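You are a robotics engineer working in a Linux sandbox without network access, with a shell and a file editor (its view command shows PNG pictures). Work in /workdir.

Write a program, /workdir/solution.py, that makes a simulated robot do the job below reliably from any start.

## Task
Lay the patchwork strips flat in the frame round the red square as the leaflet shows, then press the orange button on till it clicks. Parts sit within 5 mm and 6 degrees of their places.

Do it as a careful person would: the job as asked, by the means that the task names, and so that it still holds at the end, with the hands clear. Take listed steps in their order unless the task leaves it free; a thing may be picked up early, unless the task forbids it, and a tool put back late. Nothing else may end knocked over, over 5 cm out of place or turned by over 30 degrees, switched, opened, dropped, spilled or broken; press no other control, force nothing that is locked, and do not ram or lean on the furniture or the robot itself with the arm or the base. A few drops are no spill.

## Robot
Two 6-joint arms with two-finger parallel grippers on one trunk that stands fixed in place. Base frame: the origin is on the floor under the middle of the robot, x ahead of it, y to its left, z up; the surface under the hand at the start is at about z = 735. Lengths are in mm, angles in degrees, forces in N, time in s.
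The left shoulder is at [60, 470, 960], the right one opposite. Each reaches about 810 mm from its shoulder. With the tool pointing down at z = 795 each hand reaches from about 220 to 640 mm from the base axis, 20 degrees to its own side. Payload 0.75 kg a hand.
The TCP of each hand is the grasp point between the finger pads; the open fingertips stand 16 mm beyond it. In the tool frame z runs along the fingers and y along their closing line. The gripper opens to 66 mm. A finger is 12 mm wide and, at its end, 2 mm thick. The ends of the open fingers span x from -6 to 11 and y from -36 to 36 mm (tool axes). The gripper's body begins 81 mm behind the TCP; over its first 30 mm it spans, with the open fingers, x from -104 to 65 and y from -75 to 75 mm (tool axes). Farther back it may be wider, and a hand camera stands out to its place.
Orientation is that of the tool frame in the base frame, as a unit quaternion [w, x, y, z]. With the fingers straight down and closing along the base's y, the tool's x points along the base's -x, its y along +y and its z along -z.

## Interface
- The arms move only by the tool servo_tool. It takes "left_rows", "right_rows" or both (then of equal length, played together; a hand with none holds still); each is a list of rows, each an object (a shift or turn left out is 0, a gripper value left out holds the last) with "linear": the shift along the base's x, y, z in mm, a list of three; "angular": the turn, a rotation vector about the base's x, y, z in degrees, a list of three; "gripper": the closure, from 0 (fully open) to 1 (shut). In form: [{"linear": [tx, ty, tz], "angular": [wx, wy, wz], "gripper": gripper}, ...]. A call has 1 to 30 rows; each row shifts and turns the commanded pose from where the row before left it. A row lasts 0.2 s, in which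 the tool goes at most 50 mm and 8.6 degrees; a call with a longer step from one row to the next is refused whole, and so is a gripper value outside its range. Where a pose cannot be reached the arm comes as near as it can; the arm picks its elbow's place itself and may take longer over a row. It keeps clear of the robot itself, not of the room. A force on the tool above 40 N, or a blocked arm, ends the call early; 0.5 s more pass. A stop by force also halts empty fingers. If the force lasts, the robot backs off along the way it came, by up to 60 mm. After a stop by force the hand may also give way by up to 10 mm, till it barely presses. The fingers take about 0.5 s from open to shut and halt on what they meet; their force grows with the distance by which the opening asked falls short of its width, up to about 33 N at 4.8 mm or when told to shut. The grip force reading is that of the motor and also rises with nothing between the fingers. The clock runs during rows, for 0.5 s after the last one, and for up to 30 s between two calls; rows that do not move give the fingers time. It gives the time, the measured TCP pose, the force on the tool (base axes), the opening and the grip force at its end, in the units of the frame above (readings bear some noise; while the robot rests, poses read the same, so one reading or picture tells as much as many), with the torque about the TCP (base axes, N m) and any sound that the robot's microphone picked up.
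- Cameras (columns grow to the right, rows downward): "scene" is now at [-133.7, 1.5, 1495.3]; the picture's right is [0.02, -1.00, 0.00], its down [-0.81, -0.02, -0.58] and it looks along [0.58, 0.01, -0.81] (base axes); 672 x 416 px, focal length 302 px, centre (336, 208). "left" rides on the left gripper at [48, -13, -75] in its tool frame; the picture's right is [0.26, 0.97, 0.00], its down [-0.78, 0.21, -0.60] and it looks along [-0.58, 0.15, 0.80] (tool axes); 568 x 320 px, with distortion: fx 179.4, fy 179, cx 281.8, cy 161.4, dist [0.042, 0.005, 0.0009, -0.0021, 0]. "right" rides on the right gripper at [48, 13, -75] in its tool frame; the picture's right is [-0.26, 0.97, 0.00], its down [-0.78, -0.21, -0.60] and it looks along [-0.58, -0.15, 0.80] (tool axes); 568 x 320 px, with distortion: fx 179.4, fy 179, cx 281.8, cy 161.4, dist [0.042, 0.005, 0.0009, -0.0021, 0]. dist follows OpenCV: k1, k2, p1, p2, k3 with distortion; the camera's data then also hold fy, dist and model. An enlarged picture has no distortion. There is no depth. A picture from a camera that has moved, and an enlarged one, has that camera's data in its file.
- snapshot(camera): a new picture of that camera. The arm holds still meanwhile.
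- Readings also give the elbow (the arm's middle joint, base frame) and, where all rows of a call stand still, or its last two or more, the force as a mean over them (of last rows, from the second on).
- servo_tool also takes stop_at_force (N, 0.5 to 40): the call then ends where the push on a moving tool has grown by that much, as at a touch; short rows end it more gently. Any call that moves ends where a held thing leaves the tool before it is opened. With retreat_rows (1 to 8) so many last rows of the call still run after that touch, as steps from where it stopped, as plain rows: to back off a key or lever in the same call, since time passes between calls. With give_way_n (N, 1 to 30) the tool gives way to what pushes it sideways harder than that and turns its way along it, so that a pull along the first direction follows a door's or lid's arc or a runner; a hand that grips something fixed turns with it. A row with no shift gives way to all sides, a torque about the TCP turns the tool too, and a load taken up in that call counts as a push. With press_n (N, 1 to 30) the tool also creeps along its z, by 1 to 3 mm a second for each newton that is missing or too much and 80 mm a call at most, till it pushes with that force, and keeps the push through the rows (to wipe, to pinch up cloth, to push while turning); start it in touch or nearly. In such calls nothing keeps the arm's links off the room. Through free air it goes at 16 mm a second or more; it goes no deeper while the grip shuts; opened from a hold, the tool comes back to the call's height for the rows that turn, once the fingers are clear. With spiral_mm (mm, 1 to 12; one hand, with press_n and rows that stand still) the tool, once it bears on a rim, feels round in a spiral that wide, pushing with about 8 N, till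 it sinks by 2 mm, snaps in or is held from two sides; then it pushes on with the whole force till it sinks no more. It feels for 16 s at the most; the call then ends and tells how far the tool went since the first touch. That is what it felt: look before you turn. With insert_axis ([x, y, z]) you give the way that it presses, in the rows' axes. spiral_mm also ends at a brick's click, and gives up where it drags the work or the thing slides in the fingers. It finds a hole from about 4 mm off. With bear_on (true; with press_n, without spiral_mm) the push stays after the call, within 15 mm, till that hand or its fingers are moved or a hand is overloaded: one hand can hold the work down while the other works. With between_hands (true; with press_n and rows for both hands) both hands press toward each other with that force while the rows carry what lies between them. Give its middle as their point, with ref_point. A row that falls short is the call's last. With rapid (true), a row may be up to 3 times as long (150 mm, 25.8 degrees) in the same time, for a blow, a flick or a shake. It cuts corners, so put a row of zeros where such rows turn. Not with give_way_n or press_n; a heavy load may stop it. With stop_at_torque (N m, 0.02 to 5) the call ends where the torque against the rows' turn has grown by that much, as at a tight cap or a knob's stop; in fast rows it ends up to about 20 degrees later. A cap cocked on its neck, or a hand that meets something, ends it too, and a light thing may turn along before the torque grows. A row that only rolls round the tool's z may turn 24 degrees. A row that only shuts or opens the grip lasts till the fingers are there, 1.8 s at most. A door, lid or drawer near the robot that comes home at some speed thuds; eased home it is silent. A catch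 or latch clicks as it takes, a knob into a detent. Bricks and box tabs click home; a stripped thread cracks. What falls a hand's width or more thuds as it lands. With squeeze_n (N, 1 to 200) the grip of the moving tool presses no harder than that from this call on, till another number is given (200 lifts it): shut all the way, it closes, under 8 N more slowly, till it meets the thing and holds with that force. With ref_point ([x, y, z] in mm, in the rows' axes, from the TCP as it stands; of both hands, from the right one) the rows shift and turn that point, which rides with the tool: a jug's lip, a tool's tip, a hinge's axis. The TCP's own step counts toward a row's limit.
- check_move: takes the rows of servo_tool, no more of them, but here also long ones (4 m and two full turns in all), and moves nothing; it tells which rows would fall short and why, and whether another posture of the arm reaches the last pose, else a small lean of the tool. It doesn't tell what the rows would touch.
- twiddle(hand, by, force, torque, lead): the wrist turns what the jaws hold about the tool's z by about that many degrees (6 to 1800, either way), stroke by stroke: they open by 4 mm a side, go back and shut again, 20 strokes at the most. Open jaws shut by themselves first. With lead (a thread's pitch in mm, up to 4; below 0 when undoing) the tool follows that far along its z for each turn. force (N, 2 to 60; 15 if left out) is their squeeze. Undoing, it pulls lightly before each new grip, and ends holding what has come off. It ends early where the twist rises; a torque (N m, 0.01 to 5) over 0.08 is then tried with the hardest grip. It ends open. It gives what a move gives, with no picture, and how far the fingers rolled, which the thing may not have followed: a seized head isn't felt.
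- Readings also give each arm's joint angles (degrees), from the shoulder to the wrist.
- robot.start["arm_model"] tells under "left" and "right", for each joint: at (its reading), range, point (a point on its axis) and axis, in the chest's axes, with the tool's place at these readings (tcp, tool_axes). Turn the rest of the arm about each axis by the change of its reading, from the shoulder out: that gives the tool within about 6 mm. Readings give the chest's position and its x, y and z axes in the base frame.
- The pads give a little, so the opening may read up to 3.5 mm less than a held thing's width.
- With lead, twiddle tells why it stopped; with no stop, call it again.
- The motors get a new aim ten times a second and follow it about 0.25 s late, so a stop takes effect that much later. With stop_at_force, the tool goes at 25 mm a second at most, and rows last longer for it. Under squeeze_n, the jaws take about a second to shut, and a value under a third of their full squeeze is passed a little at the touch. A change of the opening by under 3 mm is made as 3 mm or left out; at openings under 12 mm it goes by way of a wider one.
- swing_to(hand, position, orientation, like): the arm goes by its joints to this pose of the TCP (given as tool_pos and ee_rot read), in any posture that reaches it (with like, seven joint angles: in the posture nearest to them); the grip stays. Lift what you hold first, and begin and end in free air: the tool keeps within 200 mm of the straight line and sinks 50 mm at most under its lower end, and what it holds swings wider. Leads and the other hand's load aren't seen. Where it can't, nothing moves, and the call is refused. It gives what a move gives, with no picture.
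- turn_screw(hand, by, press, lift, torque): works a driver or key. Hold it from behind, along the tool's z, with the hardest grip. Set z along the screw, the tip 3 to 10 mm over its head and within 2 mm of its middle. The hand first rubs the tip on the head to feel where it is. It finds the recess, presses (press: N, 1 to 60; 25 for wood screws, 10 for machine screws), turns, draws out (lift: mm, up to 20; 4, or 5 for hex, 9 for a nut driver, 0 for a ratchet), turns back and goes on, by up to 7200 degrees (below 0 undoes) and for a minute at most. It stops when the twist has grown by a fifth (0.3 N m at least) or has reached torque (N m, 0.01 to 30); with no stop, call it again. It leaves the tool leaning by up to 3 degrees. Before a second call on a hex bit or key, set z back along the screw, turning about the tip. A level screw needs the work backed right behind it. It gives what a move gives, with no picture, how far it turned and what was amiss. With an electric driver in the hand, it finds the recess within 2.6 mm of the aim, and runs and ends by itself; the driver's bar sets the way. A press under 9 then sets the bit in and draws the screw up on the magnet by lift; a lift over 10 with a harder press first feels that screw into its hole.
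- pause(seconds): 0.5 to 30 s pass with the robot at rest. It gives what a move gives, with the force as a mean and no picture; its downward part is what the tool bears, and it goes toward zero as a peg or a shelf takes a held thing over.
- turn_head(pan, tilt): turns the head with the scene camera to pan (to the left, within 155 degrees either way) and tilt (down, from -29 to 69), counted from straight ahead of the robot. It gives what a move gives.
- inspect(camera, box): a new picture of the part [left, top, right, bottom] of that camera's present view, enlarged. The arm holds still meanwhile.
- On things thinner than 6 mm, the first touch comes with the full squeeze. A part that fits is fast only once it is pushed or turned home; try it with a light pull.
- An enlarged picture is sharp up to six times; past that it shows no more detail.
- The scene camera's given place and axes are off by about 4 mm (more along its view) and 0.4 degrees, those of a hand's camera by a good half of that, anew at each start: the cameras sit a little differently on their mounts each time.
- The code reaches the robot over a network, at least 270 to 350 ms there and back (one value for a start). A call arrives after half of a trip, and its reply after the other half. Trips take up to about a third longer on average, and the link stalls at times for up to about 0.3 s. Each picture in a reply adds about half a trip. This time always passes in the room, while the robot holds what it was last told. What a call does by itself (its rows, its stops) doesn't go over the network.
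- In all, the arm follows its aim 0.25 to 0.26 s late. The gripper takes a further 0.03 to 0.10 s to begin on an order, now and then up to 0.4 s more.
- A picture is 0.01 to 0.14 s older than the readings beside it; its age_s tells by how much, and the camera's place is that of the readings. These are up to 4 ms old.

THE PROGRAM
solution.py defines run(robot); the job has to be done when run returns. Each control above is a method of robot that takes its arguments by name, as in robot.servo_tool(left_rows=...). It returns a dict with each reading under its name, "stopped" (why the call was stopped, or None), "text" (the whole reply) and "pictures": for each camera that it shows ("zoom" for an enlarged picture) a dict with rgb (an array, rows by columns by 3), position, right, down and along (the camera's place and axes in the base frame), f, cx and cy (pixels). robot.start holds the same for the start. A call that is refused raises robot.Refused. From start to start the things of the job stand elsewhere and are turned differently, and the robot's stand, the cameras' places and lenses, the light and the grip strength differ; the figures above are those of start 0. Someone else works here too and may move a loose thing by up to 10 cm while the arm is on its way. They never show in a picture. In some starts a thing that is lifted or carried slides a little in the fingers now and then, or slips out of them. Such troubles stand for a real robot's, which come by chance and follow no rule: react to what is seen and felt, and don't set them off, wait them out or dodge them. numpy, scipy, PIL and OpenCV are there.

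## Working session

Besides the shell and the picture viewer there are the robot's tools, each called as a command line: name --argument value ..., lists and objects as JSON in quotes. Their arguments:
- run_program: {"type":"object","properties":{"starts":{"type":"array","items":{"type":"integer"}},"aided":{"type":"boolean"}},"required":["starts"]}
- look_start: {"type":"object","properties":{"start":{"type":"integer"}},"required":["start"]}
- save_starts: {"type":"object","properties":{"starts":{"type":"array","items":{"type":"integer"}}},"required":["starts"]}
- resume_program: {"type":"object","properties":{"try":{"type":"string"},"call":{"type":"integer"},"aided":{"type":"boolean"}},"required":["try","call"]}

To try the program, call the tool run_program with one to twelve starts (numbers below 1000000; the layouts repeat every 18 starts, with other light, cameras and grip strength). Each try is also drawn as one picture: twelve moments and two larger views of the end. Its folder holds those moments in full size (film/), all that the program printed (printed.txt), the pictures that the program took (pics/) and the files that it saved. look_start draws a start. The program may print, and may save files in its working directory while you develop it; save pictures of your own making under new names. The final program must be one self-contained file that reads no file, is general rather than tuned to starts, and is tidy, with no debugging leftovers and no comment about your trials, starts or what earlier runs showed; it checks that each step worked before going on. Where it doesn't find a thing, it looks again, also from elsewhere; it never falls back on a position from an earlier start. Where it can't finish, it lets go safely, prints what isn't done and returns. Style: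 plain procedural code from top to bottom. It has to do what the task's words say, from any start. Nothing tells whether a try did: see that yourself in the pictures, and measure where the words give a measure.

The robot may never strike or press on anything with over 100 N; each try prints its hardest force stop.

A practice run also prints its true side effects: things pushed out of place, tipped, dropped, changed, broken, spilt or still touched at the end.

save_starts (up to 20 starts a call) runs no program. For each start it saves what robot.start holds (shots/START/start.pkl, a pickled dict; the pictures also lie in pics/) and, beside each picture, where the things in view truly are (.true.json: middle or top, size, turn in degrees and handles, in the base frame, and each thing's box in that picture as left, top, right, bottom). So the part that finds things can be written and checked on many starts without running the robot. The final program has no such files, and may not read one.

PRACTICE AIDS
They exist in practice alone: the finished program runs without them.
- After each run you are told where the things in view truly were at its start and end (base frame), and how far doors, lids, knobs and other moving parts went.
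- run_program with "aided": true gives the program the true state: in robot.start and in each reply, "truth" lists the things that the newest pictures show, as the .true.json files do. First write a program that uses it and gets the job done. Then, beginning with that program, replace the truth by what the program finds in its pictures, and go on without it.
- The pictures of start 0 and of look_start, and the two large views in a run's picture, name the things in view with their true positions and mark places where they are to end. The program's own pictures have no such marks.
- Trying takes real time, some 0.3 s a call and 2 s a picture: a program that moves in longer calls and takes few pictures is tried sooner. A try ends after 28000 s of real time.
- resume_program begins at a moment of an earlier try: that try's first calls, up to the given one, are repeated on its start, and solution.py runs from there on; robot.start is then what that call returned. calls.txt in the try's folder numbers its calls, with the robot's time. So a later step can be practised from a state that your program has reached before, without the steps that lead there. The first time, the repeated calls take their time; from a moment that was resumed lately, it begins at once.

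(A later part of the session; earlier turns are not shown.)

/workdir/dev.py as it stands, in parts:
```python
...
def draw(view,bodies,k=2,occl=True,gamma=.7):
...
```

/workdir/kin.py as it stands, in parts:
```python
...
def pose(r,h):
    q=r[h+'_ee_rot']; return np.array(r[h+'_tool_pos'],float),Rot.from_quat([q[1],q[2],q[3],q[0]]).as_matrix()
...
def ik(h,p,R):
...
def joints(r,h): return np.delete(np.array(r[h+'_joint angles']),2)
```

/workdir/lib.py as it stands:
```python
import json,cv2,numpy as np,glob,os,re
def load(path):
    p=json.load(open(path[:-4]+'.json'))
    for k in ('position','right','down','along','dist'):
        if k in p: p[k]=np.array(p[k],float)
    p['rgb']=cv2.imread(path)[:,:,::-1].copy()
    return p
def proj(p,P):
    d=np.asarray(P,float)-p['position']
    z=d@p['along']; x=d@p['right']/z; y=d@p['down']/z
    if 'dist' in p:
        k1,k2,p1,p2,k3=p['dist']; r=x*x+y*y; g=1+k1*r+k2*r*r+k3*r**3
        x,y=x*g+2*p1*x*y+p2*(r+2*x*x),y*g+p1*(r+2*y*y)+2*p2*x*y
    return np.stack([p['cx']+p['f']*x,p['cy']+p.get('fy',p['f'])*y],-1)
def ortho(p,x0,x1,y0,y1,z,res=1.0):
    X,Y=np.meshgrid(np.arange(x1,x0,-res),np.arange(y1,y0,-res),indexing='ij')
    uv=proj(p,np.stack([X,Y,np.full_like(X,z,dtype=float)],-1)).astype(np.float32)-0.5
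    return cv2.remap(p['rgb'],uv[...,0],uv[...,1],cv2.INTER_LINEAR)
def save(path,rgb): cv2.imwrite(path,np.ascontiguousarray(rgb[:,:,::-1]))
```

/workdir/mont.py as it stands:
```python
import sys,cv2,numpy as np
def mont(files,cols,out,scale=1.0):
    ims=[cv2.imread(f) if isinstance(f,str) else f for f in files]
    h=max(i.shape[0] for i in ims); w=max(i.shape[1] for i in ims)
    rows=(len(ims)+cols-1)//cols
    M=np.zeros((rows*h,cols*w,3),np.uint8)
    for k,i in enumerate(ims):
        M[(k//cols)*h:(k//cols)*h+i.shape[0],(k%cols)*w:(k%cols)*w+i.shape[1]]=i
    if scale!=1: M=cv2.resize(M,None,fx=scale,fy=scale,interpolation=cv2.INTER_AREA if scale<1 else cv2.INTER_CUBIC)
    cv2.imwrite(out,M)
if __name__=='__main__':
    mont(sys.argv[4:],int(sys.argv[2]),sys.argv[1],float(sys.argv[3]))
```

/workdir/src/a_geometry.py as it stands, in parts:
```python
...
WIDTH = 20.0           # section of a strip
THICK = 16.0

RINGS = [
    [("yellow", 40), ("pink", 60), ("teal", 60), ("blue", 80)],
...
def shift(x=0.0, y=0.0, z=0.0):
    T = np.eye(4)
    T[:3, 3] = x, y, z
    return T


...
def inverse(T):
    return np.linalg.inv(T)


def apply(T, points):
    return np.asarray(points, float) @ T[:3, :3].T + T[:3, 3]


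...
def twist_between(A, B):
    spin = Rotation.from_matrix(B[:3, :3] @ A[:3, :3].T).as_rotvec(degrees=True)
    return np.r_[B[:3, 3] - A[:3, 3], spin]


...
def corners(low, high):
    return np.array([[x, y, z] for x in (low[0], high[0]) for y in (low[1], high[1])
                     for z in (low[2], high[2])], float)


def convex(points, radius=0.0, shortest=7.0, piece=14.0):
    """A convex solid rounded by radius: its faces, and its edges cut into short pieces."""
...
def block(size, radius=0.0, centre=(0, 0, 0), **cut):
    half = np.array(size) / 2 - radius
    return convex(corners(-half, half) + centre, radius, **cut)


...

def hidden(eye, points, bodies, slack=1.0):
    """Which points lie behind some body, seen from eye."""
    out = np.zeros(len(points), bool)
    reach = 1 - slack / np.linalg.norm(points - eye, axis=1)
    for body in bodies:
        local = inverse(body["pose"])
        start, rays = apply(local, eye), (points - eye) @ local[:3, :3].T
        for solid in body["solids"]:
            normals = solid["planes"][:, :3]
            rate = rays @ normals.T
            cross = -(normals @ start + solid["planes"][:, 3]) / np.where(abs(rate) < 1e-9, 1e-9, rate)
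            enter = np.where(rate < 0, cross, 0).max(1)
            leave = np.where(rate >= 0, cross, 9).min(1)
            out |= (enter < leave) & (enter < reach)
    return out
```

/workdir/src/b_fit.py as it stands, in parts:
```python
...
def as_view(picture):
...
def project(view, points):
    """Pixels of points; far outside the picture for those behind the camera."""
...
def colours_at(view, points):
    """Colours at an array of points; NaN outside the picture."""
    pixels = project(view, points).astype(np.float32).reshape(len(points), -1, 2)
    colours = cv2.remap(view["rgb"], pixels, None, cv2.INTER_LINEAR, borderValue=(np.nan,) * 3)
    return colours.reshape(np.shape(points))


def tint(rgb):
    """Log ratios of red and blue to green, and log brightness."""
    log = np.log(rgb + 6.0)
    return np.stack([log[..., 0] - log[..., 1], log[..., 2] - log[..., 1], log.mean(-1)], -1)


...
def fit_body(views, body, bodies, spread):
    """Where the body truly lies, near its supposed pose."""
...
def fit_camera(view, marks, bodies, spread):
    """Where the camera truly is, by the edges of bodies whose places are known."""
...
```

View /workdir/pics/m.png

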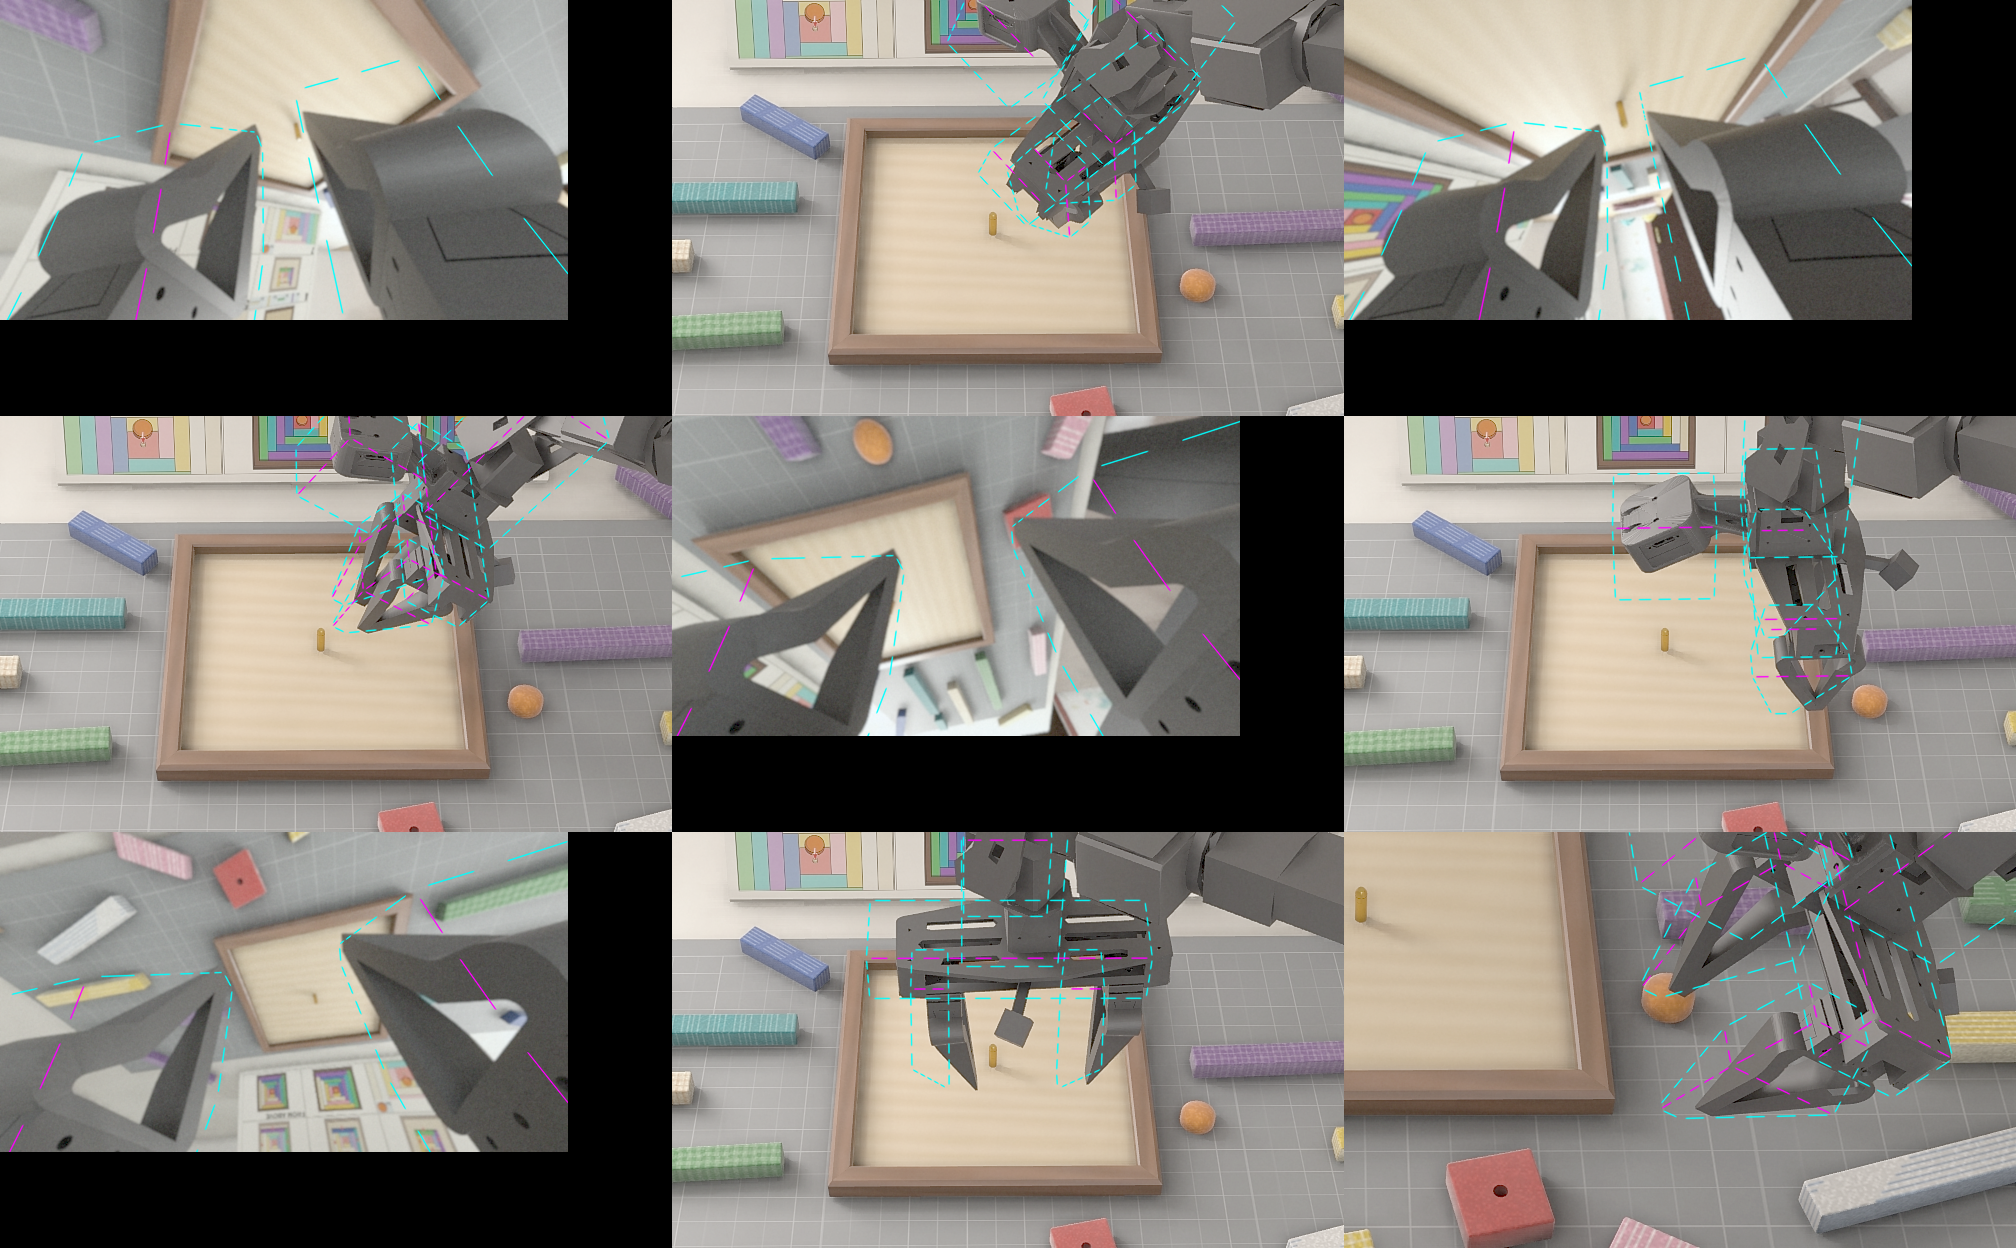

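```bash
cd /workdir; cat >> dev.py <<'E'
import kin
def tool_T(r,h):
    p,R=kin.pose(r,h); T=shift(*p); T[:3,:3]=R; return T
def run_pics(run):
    L=[e for e in pickle.load(open(f'{run}/log.pkl','rb')) if e['name'] in('snapshot','inspect')]
    fs=sorted(glob.glob(f'{run}/pics/*.png'),key=lambda f:int(f.split('/')[-1].split('_')[0]))[3:]
    return list(zip(L,fs))
E
cat > t3.py <<'E'
from dev import *
from scipy.optimize import least_squares
D=[]
for run in sorted(glob.glob('runs/007_*'))+['runs/005_start2']:
    G={}
    for e,f in run_pics(run):
        h=e['kw']['camera']
        if h!='scene': G.setdefault((h,round(e['last'][h+'_opening']/5)),[]).append((e,f))
    for (h,o),l in G.items():
        V=[as_view(load(f)) for e,f in l]; e=l[0][0]
        im=np.mean([v['rgb'].mean(2) for v in V],0)
        v=V[0]; v['pose']=inverse(tool_T(e['last'],h))@v['pose']; v['rgb']=np.dstack([im]*3)
        D.append((h,e['last'][h+'_opening'],v))
        if len(D)<5: print(h,v['pose'][:3].ravel(),v['f'],v['centre'])
def pts(p,s,o):
    return np.array([[p[0],0,16],[p[1],0,16],[p[0],p[2],16],[p[1],p[2],16],[p[3],p[5],-20],[p[4],p[5],-20],[p[3],p[6],-20],[p[4],p[6],-20]])*[1,s,1]+[0,s*o/2,0]
E=[]
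for h,o,v in D:
    im=v['rgb'][...,0]; up=cv2.resize(im,None,fx=3,fy=3,interpolation=cv2.INTER_CUBIC)
    ed=cv2.Canny(cv2.GaussianBlur(up,(0,0),2).clip(0,255).astype(np.uint8),20,35,L2gradient=True)
    P=(np.argwhere(ed)[:,::-1]+.5)/3-.5
    l=[]
    for s in (-1,1):
        c=project(v,[0,s*(o/2+3),8]); q=P[(np.linalg.norm(P-c,axis=1)<30)]; l.append(q[::3])
    E.append(l)
def res(x):
    out=[]
    for i,(h,o,v) in enumerate(D):
        w=dict(v,pose=shift(*x[7+3*i:10+3*i])@v['pose'])
        for s,q in zip((-1,1),E[i]):
            eq=ConvexHull(project(w,pts(x,s,o))).equations
            out.append((q@eq[:,:2].T+eq[:,2]).max(1))
    return np.r_[np.concatenate(out),x[7:]*.15]
x=np.r_[-4,5,1.5,-12,22,3,16,np.zeros(3*len(D))]
for fs in (3,1,.4): r=least_squares(res,x,loss='cauchy',f_scale=fs,max_nfev=25); x=r.x
print(x[:7],np.median(abs(r.fun))); print(x[7:].reshape(-1,3).T)
ims=[]
for i in (0,1,2,3,18,19):
    h,o,v=D[i]; w=dict(v,pose=shift(*x[7+3*i:10+3*i])@v['pose'])
    ims.append(draw(w,[dict(name='g',pose=np.eye(4),solids=[convex(pts(x,s,o),shortest=1) for s in(-1,1)])],2)[140:560,200:860])
mont(ims,3,'pics/m.png')
E
python3 t3.py
```

```text
left [  0.26  -0.78  -0.58  48.1    0.97   0.21   0.15 -13.06  -0.    -0.6    0.8  -75.56] [179.4 179. ] [281.3 160.9]
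right [ -0.25  -0.78  -0.58  47.49   0.97  -0.2   -0.15  12.36   0.    -0.6    0.8  -74.96] [179.4 179. ] [281.3 160.9]
left [  0.26  -0.78  -0.58  46.87   0.97   0.21   0.15 -12.84   0.    -0.6    0.8  -75.67] [179.4 179. ] [281.3 160.9]
right [ -0.25  -0.78  -0.58  47.39   0.97  -0.2   -0.15  12.83   0.    -0.6    0.8  -74.97] [179.4 179. ] [281.3 160.9]
[ -2.08   7.75   2.08 -15.02  14.     3.5   20.55] 0.20109694975663217
[[ 2.72 -0.09  3.7  -2.63 -0.49 -3.55  1.01 -0.66  0.25  1.62 -0.33 -0.79  0.34  3.07  3.08 -2.26 -0.36  1.97 -3.21 -2.59]
 [-1.37 -1.32  2.18  1.38 -1.88 -1.14  1.6  -0.14 -1.43  1.17 -2.34 -0.86  2.72  0.68 -1.19  2.23 -0.18  1.02 -1.71 -1.22]
 [-3.94  0.26 -1.86 -0.73 -0.02  5.57 -0.52  1.95  0.44 -0.45  0.55 -1.13  2.47 -3.37 -3.02  0.81 -2.66 -5.16  1.21 -0.08]]
```

View /workdir/pics/m.png

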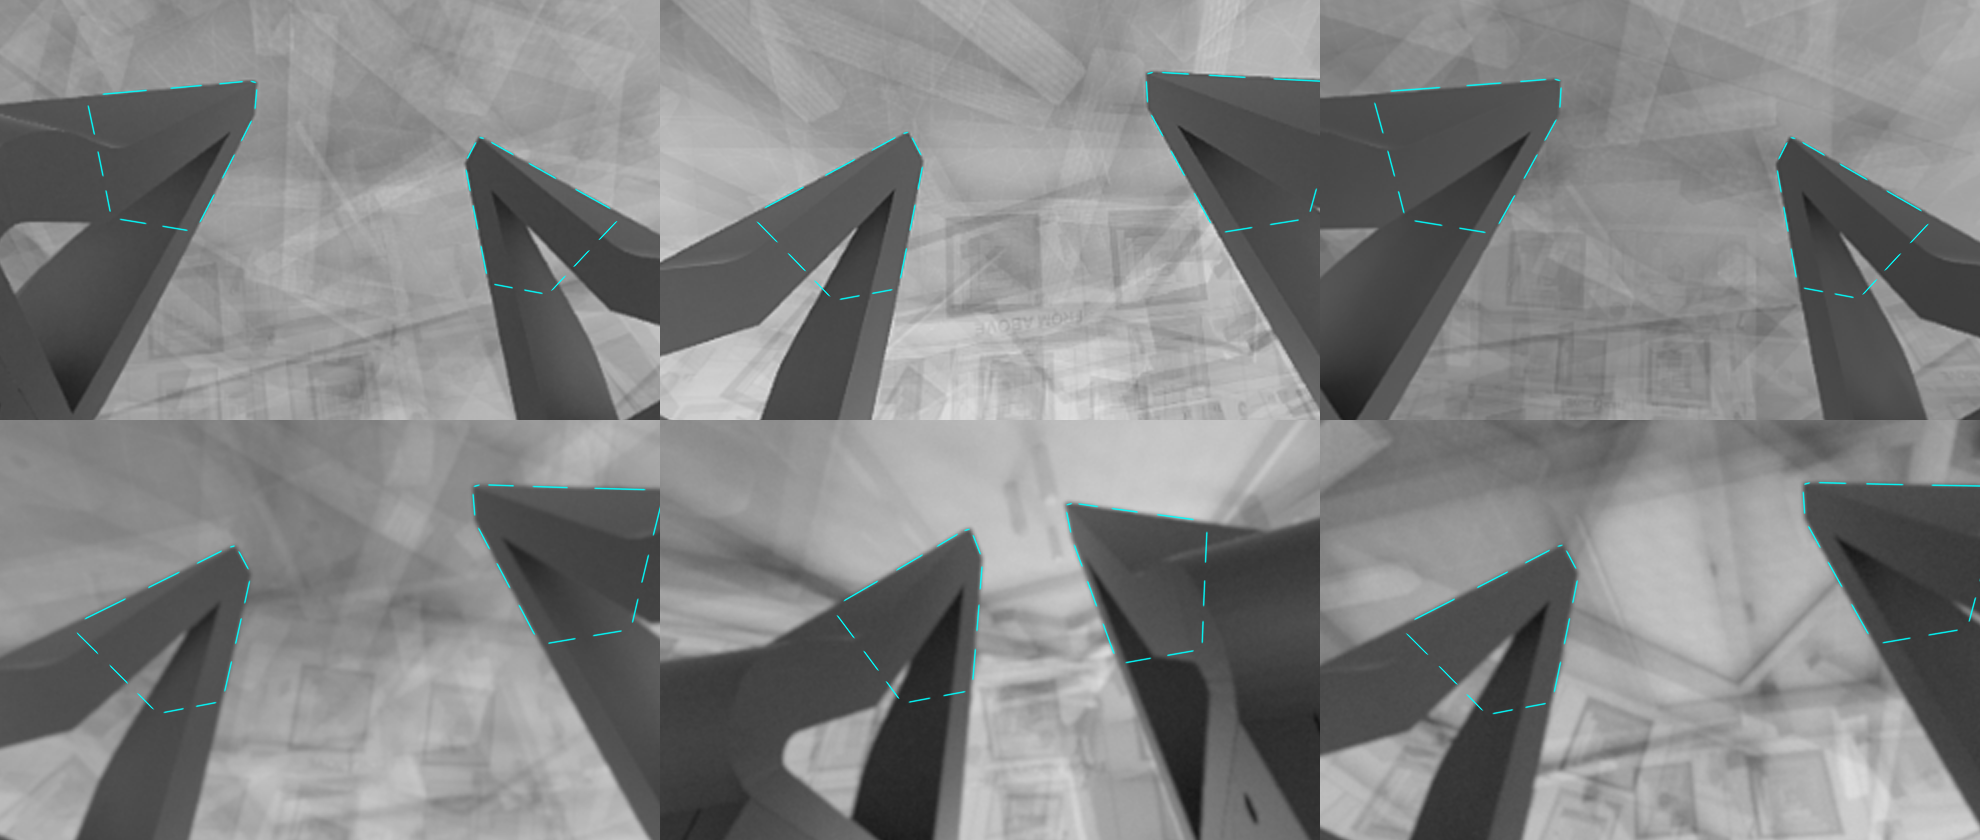

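```bash
cd /workdir; python3 - <<'E'
s=open('src/a_geometry.py').read()
s=s.replace('''def hidden(eye''','''def finger_solids(opening, margin=0.0):
    tip = corners([-2.1, 0, TIP], [7.75, 2.1, TIP])[::2]
    blade = np.r_[tip, corners([-15, 3.5, -20], [14, 20.5, -20])[::2]]
    knuckle = np.r_[blade[4:], corners([-23, 5, -50], [24, 25, -42]), corners([-18, 6, -81], [16, 25, -80])]
    return [convex((points + [0, opening / 2, 0]) * [1, side, 1], margin, piece=4)
            for points in (blade, knuckle) for side in (-1, 1)]


def hidden(eye''').replace('''THICK = 16.0
''','''THICK = 16.0
TIP = 16.0             # from the tool point to the ends of the fingers
''')
open('src/a_geometry.py','w').write(s)
E
cat > t4.py <<'E'
from dev import *
W=pickle.load(open('W.pkl','rb')); OUT={}
for s in [9,11,12,13,15,16,17]:
    R=run_pics(f'runs/007_start{s}')
    V=[as_view(load(f)) for e,f in R if e['tag']=='survey']; B=W[s]; F=B[0]
    g=np.nanmedian(tint(colours_at(V[1],apply(F['pose'],[[x,y,0] for x in range(-120,120,10) for y in (-135,135)]))),0)
    for v in V: v['grey']=g[:2]
    M=dict(name='mat',colour='grey',solids=[block([360,880,6],0,[0,0,-3],piece=30)],pose=F['pose']@shift(-35),tilt=0)
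    f=fit_body(V,M,B,np.diag([5,5,.01,.01,.01,.5])); M['pose']=f['pose']; B.append(M)
    for b in B[1:-1]: b['solids']=[block(b['size']-[.4,.4,0],1.5)]
    print(s,(inverse(F['pose'])@M['pose'])[:2,3],f['support'])
    ims=[]
    for h in ('left','right'):
        l=[(e,as_view(load(f))) for e,f in R if e['kw']['camera']==h]
        e,v=l[0]; m=dict(v,pose=inverse(tool_T(e['last'],h))@v['pose'],rgb=np.mean([v['rgb'] for e,v in l],0))
        S=finger_solids(e['last'][h+'_opening'])[:2]
        for q in S: q['edges']=q['edges'][q['edges'][:,0,2]>-5]
        f=fit_camera(m,[dict(name='f',colour='grey',pose=np.eye(4),solids=S)],[],np.diag([2.5,2.5,2.5,.01,.01,.01]))
        mount=f['view']['pose']; print(h,'mount',mount[:3,3]-m['pose'][:3,3],f['support'])
        for e,v in l:
            T=tool_T(e['last'],h); v['pose']=T@mount
            v['covers']=[dict(name='fingers',pose=T,solids=finger_solids(e['last'][h+'_opening'],1.5))]
            P=apply(M['pose'],[[x,y,0] for x in range(-170,170,8) for y in range(-430,430,8)])
            P=P[~hidden(v['pose'][:3,3],P,B+v['covers'])&(abs(apply(inverse(F['pose']),P))[:,:2].max(1)>120)]
            v['grey']=np.nanmedian(tint(colours_at(v,P)),0)[:2]
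            t0=time.time()
            f=fit_camera(v,[b for b in B if not b['tilt']],B,np.diag([6,6,6,2.5,2.5,2.5]))
            f=fit_camera(f['view'],[b for b in B if not b['tilt']],B,np.diag([3,3,3,1,1,1]))
            Tt=f['view']['pose']@inverse(mount)
            q=kin.joints(e['last'],h); dq=kin.ik(h,Tt[:3,3],Tt[:3,:3])-kin.ik(h,T[:3,3],T[:3,:3])
            if s in(9,13): print('  ',q.round(),twist_between(T,Tt).round(1),dq.round(1),'%.2f %d'%(f['support'],f['count']),np.linalg.norm(f['spread'],axis=1).max().round(1))
            OUT.setdefault(s,[]).append((h,T,Tt,f['spread'],f['support'],mount))
            ims.append(draw(f['view'],B+f['view']['covers'],1))
    if s==13: mont(ims[1:7]+ims[9:15],3,'pics/m.png')
pickle.dump(OUT,open('H.pkl','wb'))
E
python3 t4.py
```

```text
9 [-35.19  -2.56] 0.7306971489359202
left mount [-0.47 -0.15 -2.23] 0.9164989471852929
   [ 22.  10. 112.   1.  58. -24.] [-3.1 -7.1 -1.3 -0.3 -1.8 -1.1] [ 1.4 -0.9  1.6 -0.4 -2.5  0.6] 0.71 143 0.7
   [ 17.  33.  84.   1.  64. -73.] [-1.8 -3.1  0.5 -0.7 -1.6 -1.2] [ 0.3 -1.2  2.1  0.3 -2.5 -1. ] 0.69 156 0.5
   [  27.   33.   85.    0.   63. -122.] [-0.3 -3.3  0.6 -1.3 -0.8 -1.3] [ 0.1 -0.6  1.   0.8 -1.7 -1.7] 0.79 80 0.8
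   [38. 26. 99.  0. 56. 38.] [-2.3 -6.2  0.  -0.7 -0.9 -1.4] [ 0.9 -0.3  0.5 -0.  -1.3 -0.5] 0.73 108 0.7
   [ 27.  19. 112.  -1.  50.  87.] [-1.5 -7.2  0.8 -0.9 -0.6 -1.3] [ 0.8 -0.3  0.3  0.7 -0.9 -0.9] 0.79 37 0.9
   [52. 26. 96. -4. 48. 24.] [-2.2 -5.6  1.4 -0.6 -0.8 -1.2] [ 0.7 -0.2  0.1 -0.3 -1.  -0.2] 0.76 145 0.7
   [ 38.  34.  88.  22.  49. -66.] [ 0.2 -3.2  1.1 -1.1 -2.  -0.6] [ 0.4 -0.8  1.4  0.6 -2.7 -1.5] 0.70 123 0.6
   [28. 38. 80.  2. 42. -4.] [-0.9 -5.3 -0.   0.5 -2.3 -0.4] [ 1.1 -0.5  1.4 -2.5 -2.7  1.9] 0.72 57 0.7
right mount [ 1.83  0.98 -4.61] 0.9735518445610513
   [ 22.  10. 113.   1.  58. -24.] [ 2.8 -4.5  0.6 -1.6  0.5 -2.2] [-0.1  0.7 -1.1 -1.5  1.4  2.9] 0.68 139 0.7
   [ 16.  33.  84.   1.  65. -74.] [ 5.  -5.1  0.3 -1.2  0.9 -2.1] [-0.4  1.3 -2.4 -0.9  2.3  2.1] 0.63 164 0.5
   [  28.   33.   85.    0.   64. -122.] [ 5.6 -5.1 -0.4 -1.5  1.  -2. ] [-0.5  1.5 -2.5 -0.9  2.6  1.9] 0.82 89 0.6
   [38. 26. 98.  0. 56. 38.] [ 3.4 -5.1 -0.2 -1.8  0.3 -2.1] [-0.3  0.7 -1.2 -1.4  1.8  2.6] 0.71 91 0.7
   [ 27.  19. 112.  -1.  50.  87.] [ 3.  -4.2 -0.2 -1.6  0.1 -2. ] [-0.1  0.6 -0.9 -1.7  1.1  3. ] 0.72 54 0.8
   [52. 26. 96. -4. 48. 25.] [ 3.9 -6.7 -1.1 -1.3  0.3 -2.2] [-0.5  0.3 -0.4 -0.9  1.4  2.1] 0.69 150 0.6
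   [ 38.  34.  88.  22.  49. -65.] [ 2.7 -6.1 -1.3 -1.5  1.7 -1.6] [-0.6  0.6 -1.2 -1.2  2.2  2.5] 0.66 122 0.6
   [28. 38. 80.  3. 43. -4.] [ 2.7 -3.3 -1.8 -0.9  0.8 -2.2] [-0.1  0.8 -1.5 -1.6  1.7  3.1] 0.73 52 0.7
11 [-35.22   1.23] 0.42907634636185893
left mount [ 3.55  2.21 -1.35] 0.6189117561299357
right mount [-2.65  1.33 -0.46] 0.2137819457915947
12 [-34.89  -0.68] 0.5347517090746565
left mount [-0.54 -1.86  0.28] 0.8005479149975179
right mount [-3.57 -1.15  5.6 ] 0.8324969849231751
13 [-34.15  -0.66] 0.6462262937120117
left mount [ 0.94  1.65 -0.31] 0.7831404881891771
   [ 22.  10. 112.   1.  58. -24.] [ 4.5 -1.6 -0.1  2.  -2.4 -3.3] [ 1.5 -0.1  0.1 -3.3 -1.6 -0.1] 0.71 169 0.7
   [ 17.  33.  84.   1.  64. -74.] [ 4.3  0.2 -1.3  1.6 -2.5 -3.3] [ 0.8 -0.4  0.9 -2.5 -2.5 -1.4] 0.70 231 0.4
   [  28.   33.   85.    0.   64. -122.] [ 5.3 -0.1 -0.8  1.  -2.3 -3.3] [ 0.5 -0.1  0.3 -2.2 -1.8 -1.7] 0.80 104 0.6
   [38. 27. 98.  0. 57. 38.] [ 3.  -3.2 -0.9  1.  -2.5 -3.5] [ 1.2  0.1  0.1 -2.9 -1.5 -0.7] 0.81 166 0.6
   [ 27.  19. 112.  -1.  50.  87.] [ 4.1 -4.2  0.8  1.  -2.  -3.9] [ 1.3 -0.  -0.2 -2.5 -1.2 -1. ] 0.79 79 0.8
   [52. 26. 96. -4. 48. 24.] [ 1.4 -5.2  0.2  0.8 -2.6 -3.3] [ 1.2  0.2 -0.2 -3.  -1.  -0.5] 0.75 155 0.6
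   [ 38.  34.  88.  22.  50. -66.] [ 2.6 -1.4 -2.1  1.2 -2.8 -3. ] [ 0.7  0.2 -0.2 -2.6 -1.2 -1.4] 0.75 164 0.5
   [28. 38. 80.  3. 42. -5.] [ 2.3 -4.9  0.3  2.4 -2.9 -3.1] [ 1.3  0.1  0.1 -4.  -1.6  0. ] 0.77 84 0.8
right mount [-0.66 -0.13  2.01] 0.8184192319084979
   [ 22.  10. 112.   1.  58. -24.] [ 3.8  0.2  0.2 -1.1  0.5  2.9] [ 0.3  1.1 -1.6 -1.1  1.5 -2.1] 0.57 126 0.7
   [ 16.  33.  84.   1.  64. -74.] [ 5.7 -1.8 -0.3 -0.4  0.9  2.9] [-0.3  1.5 -2.7 -0.3  2.2 -3. ] 0.57 146 0.6
   [  28.   34.   85.    0.   63. -123.] [ 6.3 -1.1  0.2 -0.7  0.9  2.9] [-0.3  1.6 -2.9 -0.4  2.5 -3. ] 0.74 117 0.7
   [38. 26. 98.  0. 56. 38.] [ 4.4 -2.5  0.2 -0.9  0.3  3. ] [-0.3  0.7 -1.3 -0.8  1.3 -2.9] 0.64 101 0.6
   [ 27.  19. 112.  -1.  50.  87.] [ 4.3  0.   1.  -0.9  0.7  3.2] [ 0.   1.  -1.8 -0.7  1.9 -2.7] 0.69 69 0.7
   [52. 26. 97. -4. 48. 25.] [ 5.7 -1.6  0.3 -1.8  0.1  2.8] [-0.5  1.  -1.9 -0.5  2.2 -3.2] 0.62 126 0.6
   [ 38.  34.  88.  22.  49. -66.] [ 6.  -1.5 -1.9 -0.5 -0.1  3.3] [-0.6  1.4 -2.4 -0.4  2.2 -3.2] 0.55 125 0.6
   [28. 38. 80.  3. 42. -5.] [ 4.1 -0.3 -0.7 -2.  -0.4  2.6] [ 0.1  1.  -1.9 -1.6  1.6 -1.8] 0.73 29 0.9
15 [-34.49   1.24] 0.5216779687112826
left mount [-0.37 -2.28  0.73] 0.9389631062419643
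right mount [-0.84 -0.89 -1.03] 0.9416783836730848
16 [-34.81   0.82] 0.5773106933691741
left mount [0.28 2.72 2.49] 0.8959433609131039
right mount [ 2.95  0.63 -2.92] 0.91220931393801
17 [-35.7   -1.72] 0.7912952834089306
left mount [ 2.95 -1.08 -2.41] 0.8088444707459874
right mount [-2.27  2.24  0.77] 0.5402203692605579
```

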